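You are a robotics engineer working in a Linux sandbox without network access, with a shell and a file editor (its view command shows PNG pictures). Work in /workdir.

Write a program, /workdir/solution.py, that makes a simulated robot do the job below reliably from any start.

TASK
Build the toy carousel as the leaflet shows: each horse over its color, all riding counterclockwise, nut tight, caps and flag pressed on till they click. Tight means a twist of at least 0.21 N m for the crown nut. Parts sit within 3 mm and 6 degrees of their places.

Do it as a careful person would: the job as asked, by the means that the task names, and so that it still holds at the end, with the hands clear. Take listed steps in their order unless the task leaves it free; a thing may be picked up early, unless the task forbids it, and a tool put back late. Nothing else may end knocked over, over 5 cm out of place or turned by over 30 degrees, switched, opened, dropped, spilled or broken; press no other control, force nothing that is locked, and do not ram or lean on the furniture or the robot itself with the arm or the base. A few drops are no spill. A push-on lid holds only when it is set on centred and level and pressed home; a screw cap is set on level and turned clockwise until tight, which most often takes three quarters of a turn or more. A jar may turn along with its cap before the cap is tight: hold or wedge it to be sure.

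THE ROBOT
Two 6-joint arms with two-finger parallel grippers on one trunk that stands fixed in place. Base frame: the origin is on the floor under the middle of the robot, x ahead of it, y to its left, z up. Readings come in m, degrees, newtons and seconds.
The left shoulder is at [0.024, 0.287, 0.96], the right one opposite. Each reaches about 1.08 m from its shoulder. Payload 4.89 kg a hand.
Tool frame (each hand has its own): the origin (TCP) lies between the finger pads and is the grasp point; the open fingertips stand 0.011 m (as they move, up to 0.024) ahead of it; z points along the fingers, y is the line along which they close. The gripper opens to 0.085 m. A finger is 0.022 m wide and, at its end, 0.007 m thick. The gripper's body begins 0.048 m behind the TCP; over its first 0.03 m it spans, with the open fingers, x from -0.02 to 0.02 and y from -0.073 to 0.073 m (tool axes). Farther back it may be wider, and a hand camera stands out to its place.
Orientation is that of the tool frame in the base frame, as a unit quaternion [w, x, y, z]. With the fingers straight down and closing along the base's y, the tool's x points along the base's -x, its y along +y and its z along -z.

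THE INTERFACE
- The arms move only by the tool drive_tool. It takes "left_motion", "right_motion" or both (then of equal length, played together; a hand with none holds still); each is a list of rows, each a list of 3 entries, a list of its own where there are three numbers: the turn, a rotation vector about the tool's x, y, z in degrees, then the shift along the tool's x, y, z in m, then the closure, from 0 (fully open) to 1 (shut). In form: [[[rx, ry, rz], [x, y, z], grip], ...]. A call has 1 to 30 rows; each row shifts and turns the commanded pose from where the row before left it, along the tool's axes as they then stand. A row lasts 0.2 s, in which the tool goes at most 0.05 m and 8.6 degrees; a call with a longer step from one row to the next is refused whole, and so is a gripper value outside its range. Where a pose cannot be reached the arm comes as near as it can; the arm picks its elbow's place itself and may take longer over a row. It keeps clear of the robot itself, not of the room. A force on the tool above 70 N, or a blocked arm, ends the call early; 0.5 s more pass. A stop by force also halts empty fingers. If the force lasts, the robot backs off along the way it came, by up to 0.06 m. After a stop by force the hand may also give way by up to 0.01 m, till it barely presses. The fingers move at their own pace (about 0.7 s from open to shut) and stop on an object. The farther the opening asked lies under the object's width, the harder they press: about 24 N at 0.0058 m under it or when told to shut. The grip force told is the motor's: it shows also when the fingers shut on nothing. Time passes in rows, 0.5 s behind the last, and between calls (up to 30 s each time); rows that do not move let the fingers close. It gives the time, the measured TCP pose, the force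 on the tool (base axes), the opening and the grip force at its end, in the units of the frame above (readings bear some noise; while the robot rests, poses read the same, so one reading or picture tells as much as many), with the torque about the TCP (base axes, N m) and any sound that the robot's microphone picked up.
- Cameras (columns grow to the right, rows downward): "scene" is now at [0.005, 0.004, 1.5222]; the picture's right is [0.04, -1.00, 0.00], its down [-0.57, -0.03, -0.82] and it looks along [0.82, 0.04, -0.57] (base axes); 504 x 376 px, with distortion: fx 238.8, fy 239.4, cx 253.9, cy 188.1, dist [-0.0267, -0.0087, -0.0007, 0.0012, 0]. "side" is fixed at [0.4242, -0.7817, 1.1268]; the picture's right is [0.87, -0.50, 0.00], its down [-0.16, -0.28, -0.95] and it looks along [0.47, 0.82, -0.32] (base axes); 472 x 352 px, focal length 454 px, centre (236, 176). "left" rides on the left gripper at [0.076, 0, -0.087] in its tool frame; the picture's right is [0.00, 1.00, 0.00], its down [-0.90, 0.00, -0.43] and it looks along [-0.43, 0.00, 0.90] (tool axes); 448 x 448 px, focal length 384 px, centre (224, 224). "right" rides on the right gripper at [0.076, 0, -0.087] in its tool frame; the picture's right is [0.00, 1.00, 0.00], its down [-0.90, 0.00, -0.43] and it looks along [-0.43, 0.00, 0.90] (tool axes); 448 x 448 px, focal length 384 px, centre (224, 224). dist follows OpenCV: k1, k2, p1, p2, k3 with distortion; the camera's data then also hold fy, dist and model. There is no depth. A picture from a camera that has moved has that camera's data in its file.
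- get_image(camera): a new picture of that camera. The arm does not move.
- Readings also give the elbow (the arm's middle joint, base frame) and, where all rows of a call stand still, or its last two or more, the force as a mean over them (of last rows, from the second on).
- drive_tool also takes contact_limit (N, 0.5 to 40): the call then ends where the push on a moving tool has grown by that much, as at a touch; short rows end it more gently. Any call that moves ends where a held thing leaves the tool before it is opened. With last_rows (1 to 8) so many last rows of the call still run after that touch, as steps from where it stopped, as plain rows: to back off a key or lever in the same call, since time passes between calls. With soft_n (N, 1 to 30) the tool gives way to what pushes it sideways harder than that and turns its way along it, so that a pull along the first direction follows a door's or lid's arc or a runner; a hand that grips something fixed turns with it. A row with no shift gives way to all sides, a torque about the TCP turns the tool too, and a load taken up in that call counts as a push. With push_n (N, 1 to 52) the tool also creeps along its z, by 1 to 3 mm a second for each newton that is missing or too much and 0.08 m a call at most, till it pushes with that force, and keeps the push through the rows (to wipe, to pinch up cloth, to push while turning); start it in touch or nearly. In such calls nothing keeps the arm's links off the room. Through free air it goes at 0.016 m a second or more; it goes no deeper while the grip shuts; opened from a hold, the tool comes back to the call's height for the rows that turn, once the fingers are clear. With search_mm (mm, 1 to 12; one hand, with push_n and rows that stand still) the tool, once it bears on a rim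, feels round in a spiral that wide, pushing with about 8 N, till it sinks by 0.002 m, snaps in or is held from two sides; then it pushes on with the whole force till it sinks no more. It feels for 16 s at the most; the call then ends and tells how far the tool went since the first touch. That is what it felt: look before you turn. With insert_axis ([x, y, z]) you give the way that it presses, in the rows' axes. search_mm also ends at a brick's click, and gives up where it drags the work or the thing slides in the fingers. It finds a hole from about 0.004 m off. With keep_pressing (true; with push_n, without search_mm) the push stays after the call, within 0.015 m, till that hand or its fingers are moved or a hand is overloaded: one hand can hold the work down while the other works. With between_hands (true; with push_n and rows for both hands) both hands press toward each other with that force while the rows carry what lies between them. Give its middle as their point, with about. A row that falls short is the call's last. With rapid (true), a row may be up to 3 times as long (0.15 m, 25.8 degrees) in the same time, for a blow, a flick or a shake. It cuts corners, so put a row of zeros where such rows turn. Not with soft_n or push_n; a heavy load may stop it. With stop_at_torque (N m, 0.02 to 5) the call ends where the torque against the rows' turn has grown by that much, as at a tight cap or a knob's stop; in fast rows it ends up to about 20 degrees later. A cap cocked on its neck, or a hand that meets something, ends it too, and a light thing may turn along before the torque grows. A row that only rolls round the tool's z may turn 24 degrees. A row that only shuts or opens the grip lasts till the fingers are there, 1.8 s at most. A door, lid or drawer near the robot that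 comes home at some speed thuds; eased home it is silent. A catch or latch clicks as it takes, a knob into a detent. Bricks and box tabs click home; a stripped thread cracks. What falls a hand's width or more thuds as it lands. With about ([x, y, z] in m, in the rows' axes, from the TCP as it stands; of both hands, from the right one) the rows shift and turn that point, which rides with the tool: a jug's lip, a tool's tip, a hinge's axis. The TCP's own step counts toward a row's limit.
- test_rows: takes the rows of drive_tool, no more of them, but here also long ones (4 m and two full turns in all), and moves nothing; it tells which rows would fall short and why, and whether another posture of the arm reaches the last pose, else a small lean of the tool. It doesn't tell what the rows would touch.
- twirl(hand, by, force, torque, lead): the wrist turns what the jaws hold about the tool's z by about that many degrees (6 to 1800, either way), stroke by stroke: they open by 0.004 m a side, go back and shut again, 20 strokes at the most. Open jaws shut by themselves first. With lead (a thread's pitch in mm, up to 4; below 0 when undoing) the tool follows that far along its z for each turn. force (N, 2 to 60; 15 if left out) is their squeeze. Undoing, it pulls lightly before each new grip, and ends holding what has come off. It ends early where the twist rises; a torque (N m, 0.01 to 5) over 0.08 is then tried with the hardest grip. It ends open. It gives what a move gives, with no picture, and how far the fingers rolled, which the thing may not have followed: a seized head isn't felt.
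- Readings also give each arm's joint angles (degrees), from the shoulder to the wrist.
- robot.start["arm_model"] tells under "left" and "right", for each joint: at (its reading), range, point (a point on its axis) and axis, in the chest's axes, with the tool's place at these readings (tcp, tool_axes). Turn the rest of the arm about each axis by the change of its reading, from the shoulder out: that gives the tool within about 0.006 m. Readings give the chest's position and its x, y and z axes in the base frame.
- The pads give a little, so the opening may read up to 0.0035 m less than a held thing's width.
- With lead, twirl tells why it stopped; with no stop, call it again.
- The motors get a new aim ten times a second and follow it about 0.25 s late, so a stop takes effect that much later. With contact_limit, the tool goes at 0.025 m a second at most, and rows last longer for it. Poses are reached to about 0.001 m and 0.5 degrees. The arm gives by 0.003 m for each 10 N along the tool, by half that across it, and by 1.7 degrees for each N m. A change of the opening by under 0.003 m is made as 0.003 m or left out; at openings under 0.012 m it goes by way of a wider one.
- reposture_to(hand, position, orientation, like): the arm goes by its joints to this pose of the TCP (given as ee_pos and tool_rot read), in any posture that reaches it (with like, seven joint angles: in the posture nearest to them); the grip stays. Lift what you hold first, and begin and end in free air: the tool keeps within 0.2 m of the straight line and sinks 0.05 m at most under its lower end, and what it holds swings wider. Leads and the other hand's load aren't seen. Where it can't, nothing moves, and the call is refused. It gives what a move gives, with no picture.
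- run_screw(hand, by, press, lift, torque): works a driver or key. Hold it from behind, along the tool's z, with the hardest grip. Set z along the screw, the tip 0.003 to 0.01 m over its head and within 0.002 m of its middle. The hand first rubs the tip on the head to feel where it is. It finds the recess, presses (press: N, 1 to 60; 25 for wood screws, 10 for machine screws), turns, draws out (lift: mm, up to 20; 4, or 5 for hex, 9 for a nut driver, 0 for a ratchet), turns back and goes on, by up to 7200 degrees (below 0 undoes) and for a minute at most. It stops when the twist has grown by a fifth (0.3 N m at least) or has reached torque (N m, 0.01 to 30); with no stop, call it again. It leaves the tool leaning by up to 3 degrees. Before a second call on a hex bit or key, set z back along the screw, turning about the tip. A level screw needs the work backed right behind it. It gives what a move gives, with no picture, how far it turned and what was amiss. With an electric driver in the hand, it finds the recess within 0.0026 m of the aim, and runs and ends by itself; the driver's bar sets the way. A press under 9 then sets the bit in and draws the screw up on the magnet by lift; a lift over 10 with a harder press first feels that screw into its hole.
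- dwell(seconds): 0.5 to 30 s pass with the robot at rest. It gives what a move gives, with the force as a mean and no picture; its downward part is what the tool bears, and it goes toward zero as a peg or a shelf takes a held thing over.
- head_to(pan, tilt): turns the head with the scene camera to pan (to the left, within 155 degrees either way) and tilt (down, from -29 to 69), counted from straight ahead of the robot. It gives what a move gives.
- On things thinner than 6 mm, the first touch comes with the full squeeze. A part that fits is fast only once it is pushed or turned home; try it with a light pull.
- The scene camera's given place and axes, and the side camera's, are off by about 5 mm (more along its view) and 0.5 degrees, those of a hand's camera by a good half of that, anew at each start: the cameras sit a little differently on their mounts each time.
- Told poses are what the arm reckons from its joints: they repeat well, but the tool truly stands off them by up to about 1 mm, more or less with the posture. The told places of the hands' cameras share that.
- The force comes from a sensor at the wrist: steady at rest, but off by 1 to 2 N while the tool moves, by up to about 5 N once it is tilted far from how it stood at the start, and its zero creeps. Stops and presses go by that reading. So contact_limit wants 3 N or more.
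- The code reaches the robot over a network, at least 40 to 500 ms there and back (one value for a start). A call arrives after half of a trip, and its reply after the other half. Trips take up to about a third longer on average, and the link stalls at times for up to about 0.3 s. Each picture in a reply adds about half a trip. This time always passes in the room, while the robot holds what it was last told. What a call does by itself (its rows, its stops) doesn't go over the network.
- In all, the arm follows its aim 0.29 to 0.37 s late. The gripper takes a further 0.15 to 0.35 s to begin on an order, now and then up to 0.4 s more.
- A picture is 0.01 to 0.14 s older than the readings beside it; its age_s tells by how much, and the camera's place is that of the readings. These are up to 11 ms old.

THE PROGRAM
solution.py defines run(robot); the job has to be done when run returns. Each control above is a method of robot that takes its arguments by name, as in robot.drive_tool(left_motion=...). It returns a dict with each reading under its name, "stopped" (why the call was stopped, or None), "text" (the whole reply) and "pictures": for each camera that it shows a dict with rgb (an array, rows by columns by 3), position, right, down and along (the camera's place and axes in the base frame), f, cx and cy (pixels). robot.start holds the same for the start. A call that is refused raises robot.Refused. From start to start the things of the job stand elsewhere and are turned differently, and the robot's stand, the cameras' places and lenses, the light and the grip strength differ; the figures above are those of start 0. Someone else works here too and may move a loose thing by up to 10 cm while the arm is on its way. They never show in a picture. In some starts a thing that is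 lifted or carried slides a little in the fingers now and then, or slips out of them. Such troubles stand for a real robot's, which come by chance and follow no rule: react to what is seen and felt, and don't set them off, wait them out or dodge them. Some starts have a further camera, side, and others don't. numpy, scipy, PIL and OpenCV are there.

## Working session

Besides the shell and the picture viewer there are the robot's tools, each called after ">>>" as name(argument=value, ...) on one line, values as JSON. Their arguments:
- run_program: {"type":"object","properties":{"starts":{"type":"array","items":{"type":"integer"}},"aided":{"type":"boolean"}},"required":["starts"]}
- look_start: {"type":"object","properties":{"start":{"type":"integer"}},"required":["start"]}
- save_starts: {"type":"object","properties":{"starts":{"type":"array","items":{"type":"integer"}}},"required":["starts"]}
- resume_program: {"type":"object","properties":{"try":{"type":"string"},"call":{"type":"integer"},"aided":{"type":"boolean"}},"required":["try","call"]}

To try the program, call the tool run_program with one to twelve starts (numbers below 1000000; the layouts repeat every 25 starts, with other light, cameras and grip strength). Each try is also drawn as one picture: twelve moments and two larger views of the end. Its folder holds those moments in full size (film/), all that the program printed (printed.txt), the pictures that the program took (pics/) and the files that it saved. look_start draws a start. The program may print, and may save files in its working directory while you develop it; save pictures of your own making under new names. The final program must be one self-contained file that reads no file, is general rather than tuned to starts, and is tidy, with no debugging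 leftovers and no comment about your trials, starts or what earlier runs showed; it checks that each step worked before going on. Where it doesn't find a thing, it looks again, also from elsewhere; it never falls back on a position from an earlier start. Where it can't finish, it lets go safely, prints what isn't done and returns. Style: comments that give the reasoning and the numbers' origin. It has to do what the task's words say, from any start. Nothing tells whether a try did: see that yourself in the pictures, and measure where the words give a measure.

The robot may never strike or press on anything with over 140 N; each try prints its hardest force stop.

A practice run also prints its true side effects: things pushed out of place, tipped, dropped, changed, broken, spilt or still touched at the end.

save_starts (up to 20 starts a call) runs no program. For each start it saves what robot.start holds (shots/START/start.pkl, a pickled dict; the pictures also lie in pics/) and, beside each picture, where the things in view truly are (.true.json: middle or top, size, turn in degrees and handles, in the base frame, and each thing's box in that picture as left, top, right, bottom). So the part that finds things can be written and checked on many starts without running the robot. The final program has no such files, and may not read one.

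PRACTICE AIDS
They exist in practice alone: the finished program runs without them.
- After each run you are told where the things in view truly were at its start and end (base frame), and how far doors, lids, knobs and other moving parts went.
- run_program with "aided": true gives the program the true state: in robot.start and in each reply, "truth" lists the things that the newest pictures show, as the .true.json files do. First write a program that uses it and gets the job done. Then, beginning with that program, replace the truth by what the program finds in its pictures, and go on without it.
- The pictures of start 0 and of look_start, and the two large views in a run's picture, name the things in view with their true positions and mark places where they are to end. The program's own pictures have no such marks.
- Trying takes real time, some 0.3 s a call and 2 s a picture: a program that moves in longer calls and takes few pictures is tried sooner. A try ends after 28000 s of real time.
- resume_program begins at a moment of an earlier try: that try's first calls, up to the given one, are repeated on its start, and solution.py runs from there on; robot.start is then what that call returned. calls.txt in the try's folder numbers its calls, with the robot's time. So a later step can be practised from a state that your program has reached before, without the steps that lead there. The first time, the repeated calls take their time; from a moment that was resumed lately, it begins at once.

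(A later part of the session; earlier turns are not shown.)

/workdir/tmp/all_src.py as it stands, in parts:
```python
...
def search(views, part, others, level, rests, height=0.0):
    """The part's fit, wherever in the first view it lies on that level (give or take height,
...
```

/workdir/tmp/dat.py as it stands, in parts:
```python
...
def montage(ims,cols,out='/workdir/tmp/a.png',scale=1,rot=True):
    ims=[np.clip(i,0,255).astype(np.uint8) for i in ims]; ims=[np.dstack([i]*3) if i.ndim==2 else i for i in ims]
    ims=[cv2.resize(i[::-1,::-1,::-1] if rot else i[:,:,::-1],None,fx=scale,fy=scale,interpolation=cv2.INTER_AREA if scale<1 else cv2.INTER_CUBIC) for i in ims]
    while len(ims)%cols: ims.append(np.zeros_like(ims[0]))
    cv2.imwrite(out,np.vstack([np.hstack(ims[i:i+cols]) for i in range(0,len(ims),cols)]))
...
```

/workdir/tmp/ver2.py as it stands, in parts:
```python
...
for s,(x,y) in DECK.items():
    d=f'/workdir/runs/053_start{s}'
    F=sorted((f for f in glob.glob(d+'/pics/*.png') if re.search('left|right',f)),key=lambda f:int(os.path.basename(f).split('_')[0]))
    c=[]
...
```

View /workdir/tmp/a.png

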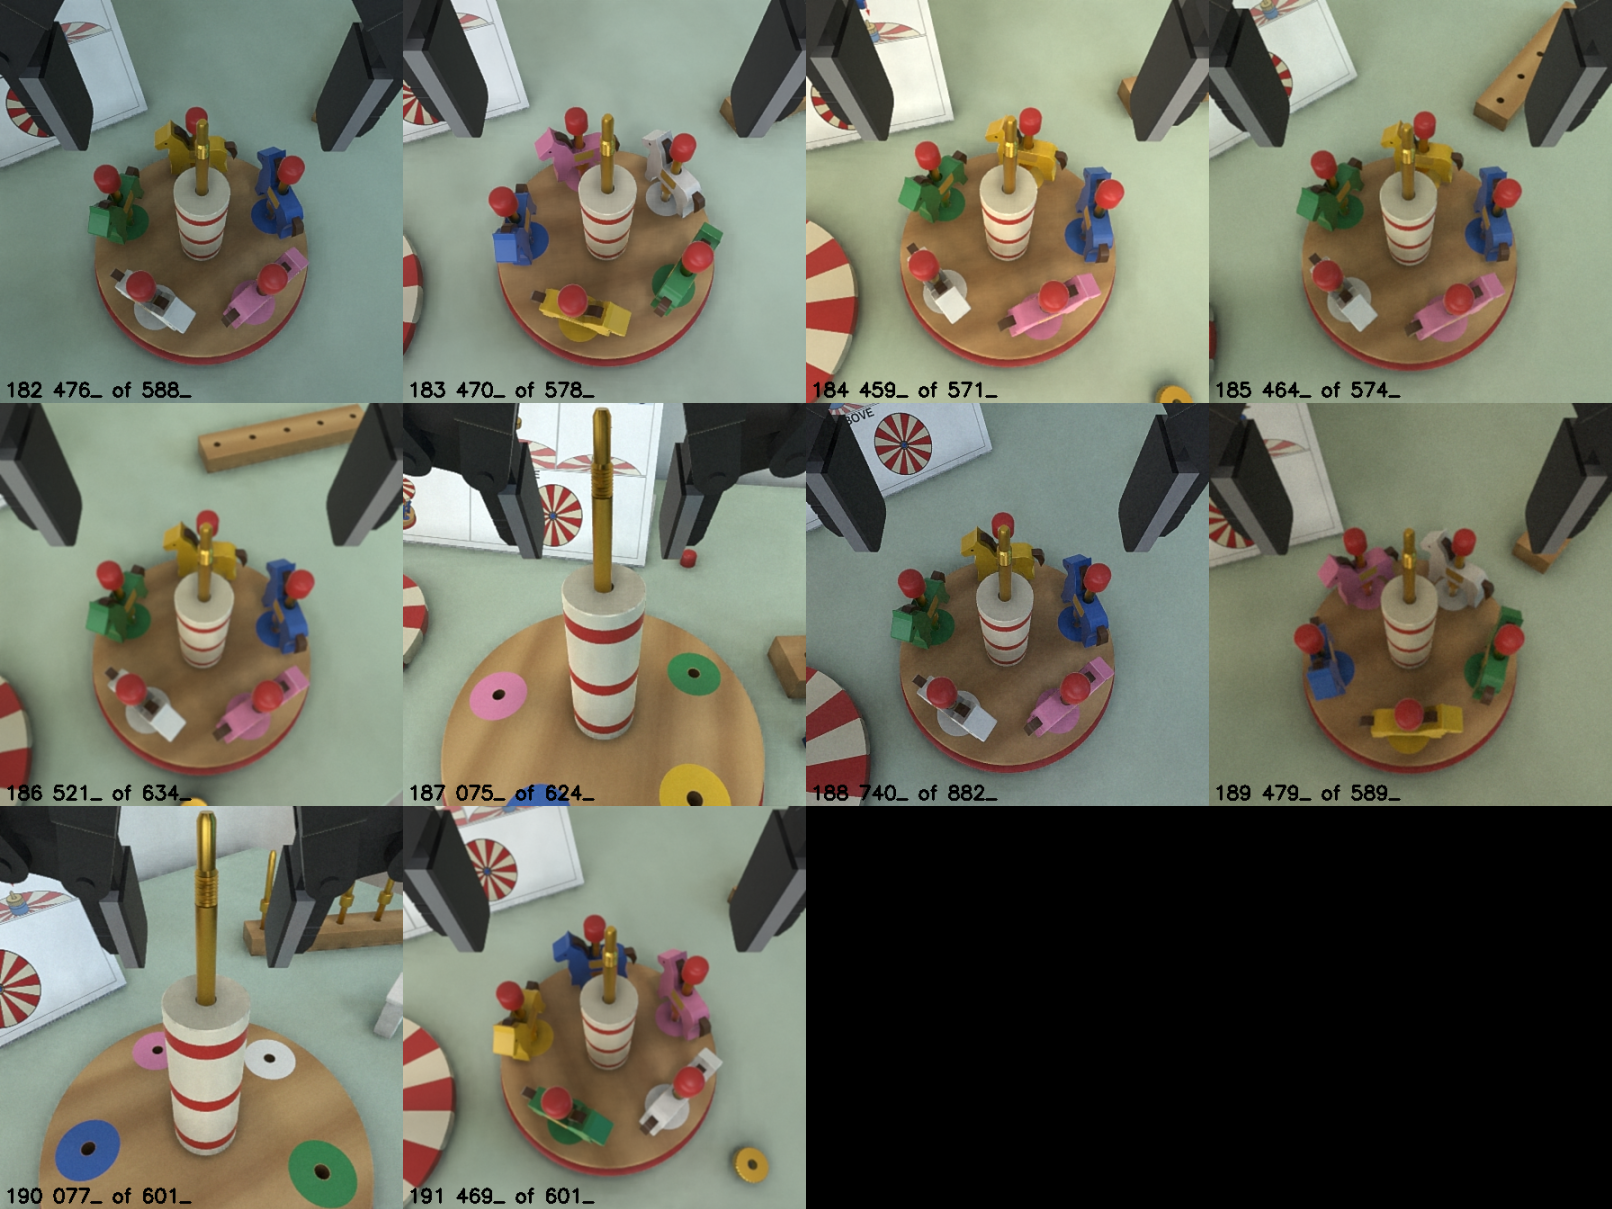

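```bash
cd /workdir/tmp; cat > ver3.py <<'E'
from dat import *
import os,re
A=[]
for s,a,b in ((187,478,520),(190,455,498)):
    d=f'/workdir/runs/053_start{s}'
    F=[f for f in sorted(glob.glob(d+'/pics/*.png')) if re.search('left|right',f) and a<=int(os.path.basename(f).split('_')[0])<=b][-8:]
    for f in F:
        im=cv2.imread(f)[::-1,::-1].copy(); cv2.putText(im,f'{s} {os.path.basename(f)[:4]}',(5,440),0,0.7,(0,0,0),2); A.append(im[:,:,::-1])
montage(A,4,rot=False,scale=0.8)
E
python ver3.py
```

```text
(no output)
```

View /workdir/tmp/a.png

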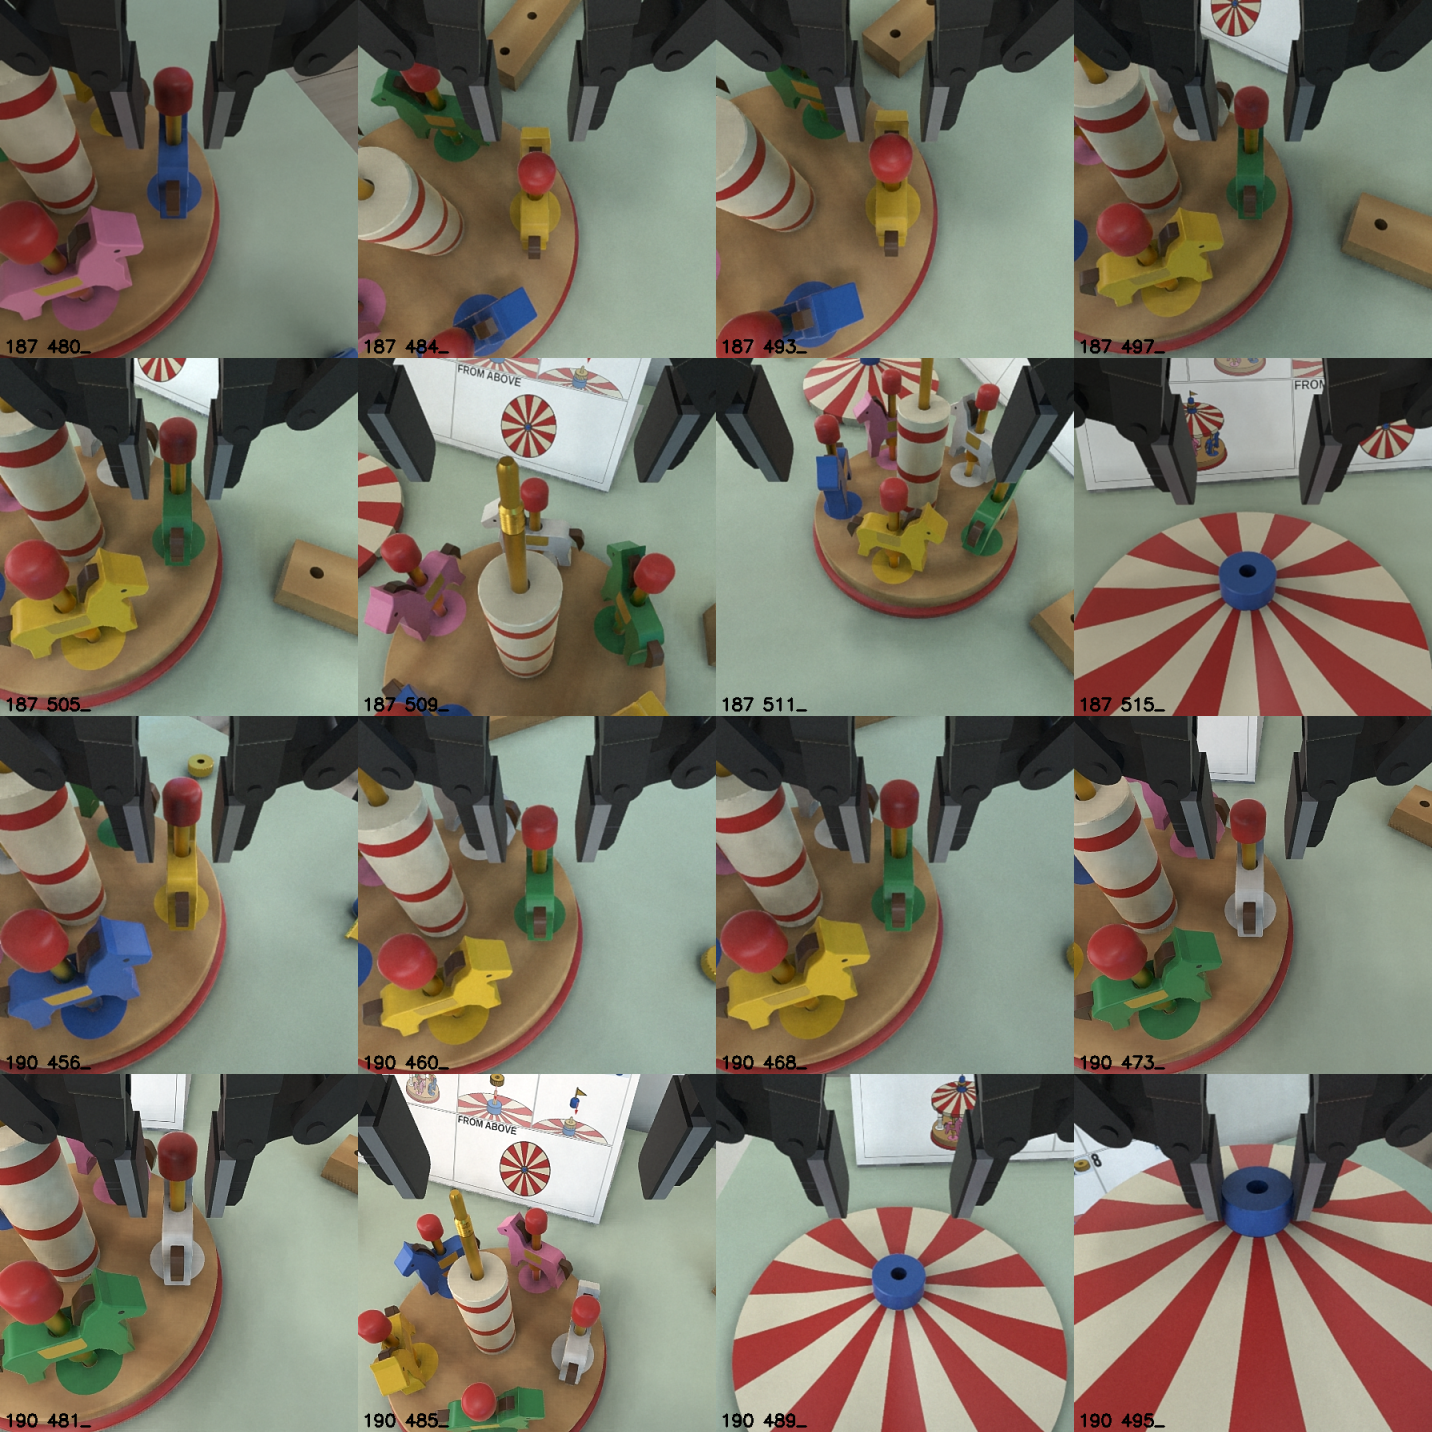

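```bash
cd /workdir; mkdir -p src_deckturn && cp src/* src_deckturn/ && cp src_v11/* src/; cmp solution.py final_v6.py && cmp solution.py runs/053_start191/solution.py && echo identical; python -m py_compile solution.py && echo compiles; python tmp/lint.py; awk 'length>100' solution.py | wc -l; grep -nE "open\(|pickle|imwrite|imread|truth|\.load\(|/workdir" solution.py; grep -niE "trial|start [0-9]|earlier run|debug|TODO" solution.py; sed -n 1,40p solution.py
```

```text
identical
compiles
unused def run
unused local edges {'eye'}
0
"""Builds the toy carousel: column, poles, horses, caps, canopy, crown nut and flag.

The hand cameras find the parts by fitting their shapes to the pictures. For each part a hand
and a grasp are planned that suit both its place on the table and its seat; where there is
none, the part is first set down in between. Over the seat, pin and held part are measured in
one picture, and the last millimetres are done by feel. After each step the program looks
again, and goes on from whatever it then finds.
"""

from collections import Counter
from functools import cached_property
from itertools import islice, product

import cv2
import numpy as np
from scipy.ndimage import gaussian_filter1d
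from scipy.spatial.transform import Rotation

MM = 1e-3
UP = np.array([0.0, 0.0, 1.0])


# ---------------------------------------------------------------------------------------
# Poses are 4 x 4 matrices (or stacks of them), lengths metres, angles degrees.
# ---------------------------------------------------------------------------------------

def pose(turn=(0, 0, 0), place=(0, 0, 0)):
    """A pose from a rotation vector (or a stack of them) and a position."""
    turn, place = np.broadcast_arrays(np.asarray(turn, float), np.asarray(place, float))
    T = np.zeros(turn.shape[:-1] + (4, 4))
    R = Rotation.from_rotvec(np.radians(turn).reshape(-1, 3)).as_matrix()
    T[..., :3, :3] = R.reshape(turn.shape + (3,))
    T[..., :3, 3] = place
    T[..., 3, 3] = 1
    return T


def shift(x=0.0, y=0.0, z=0.0):
    return pose(place=(x, y, z))
```

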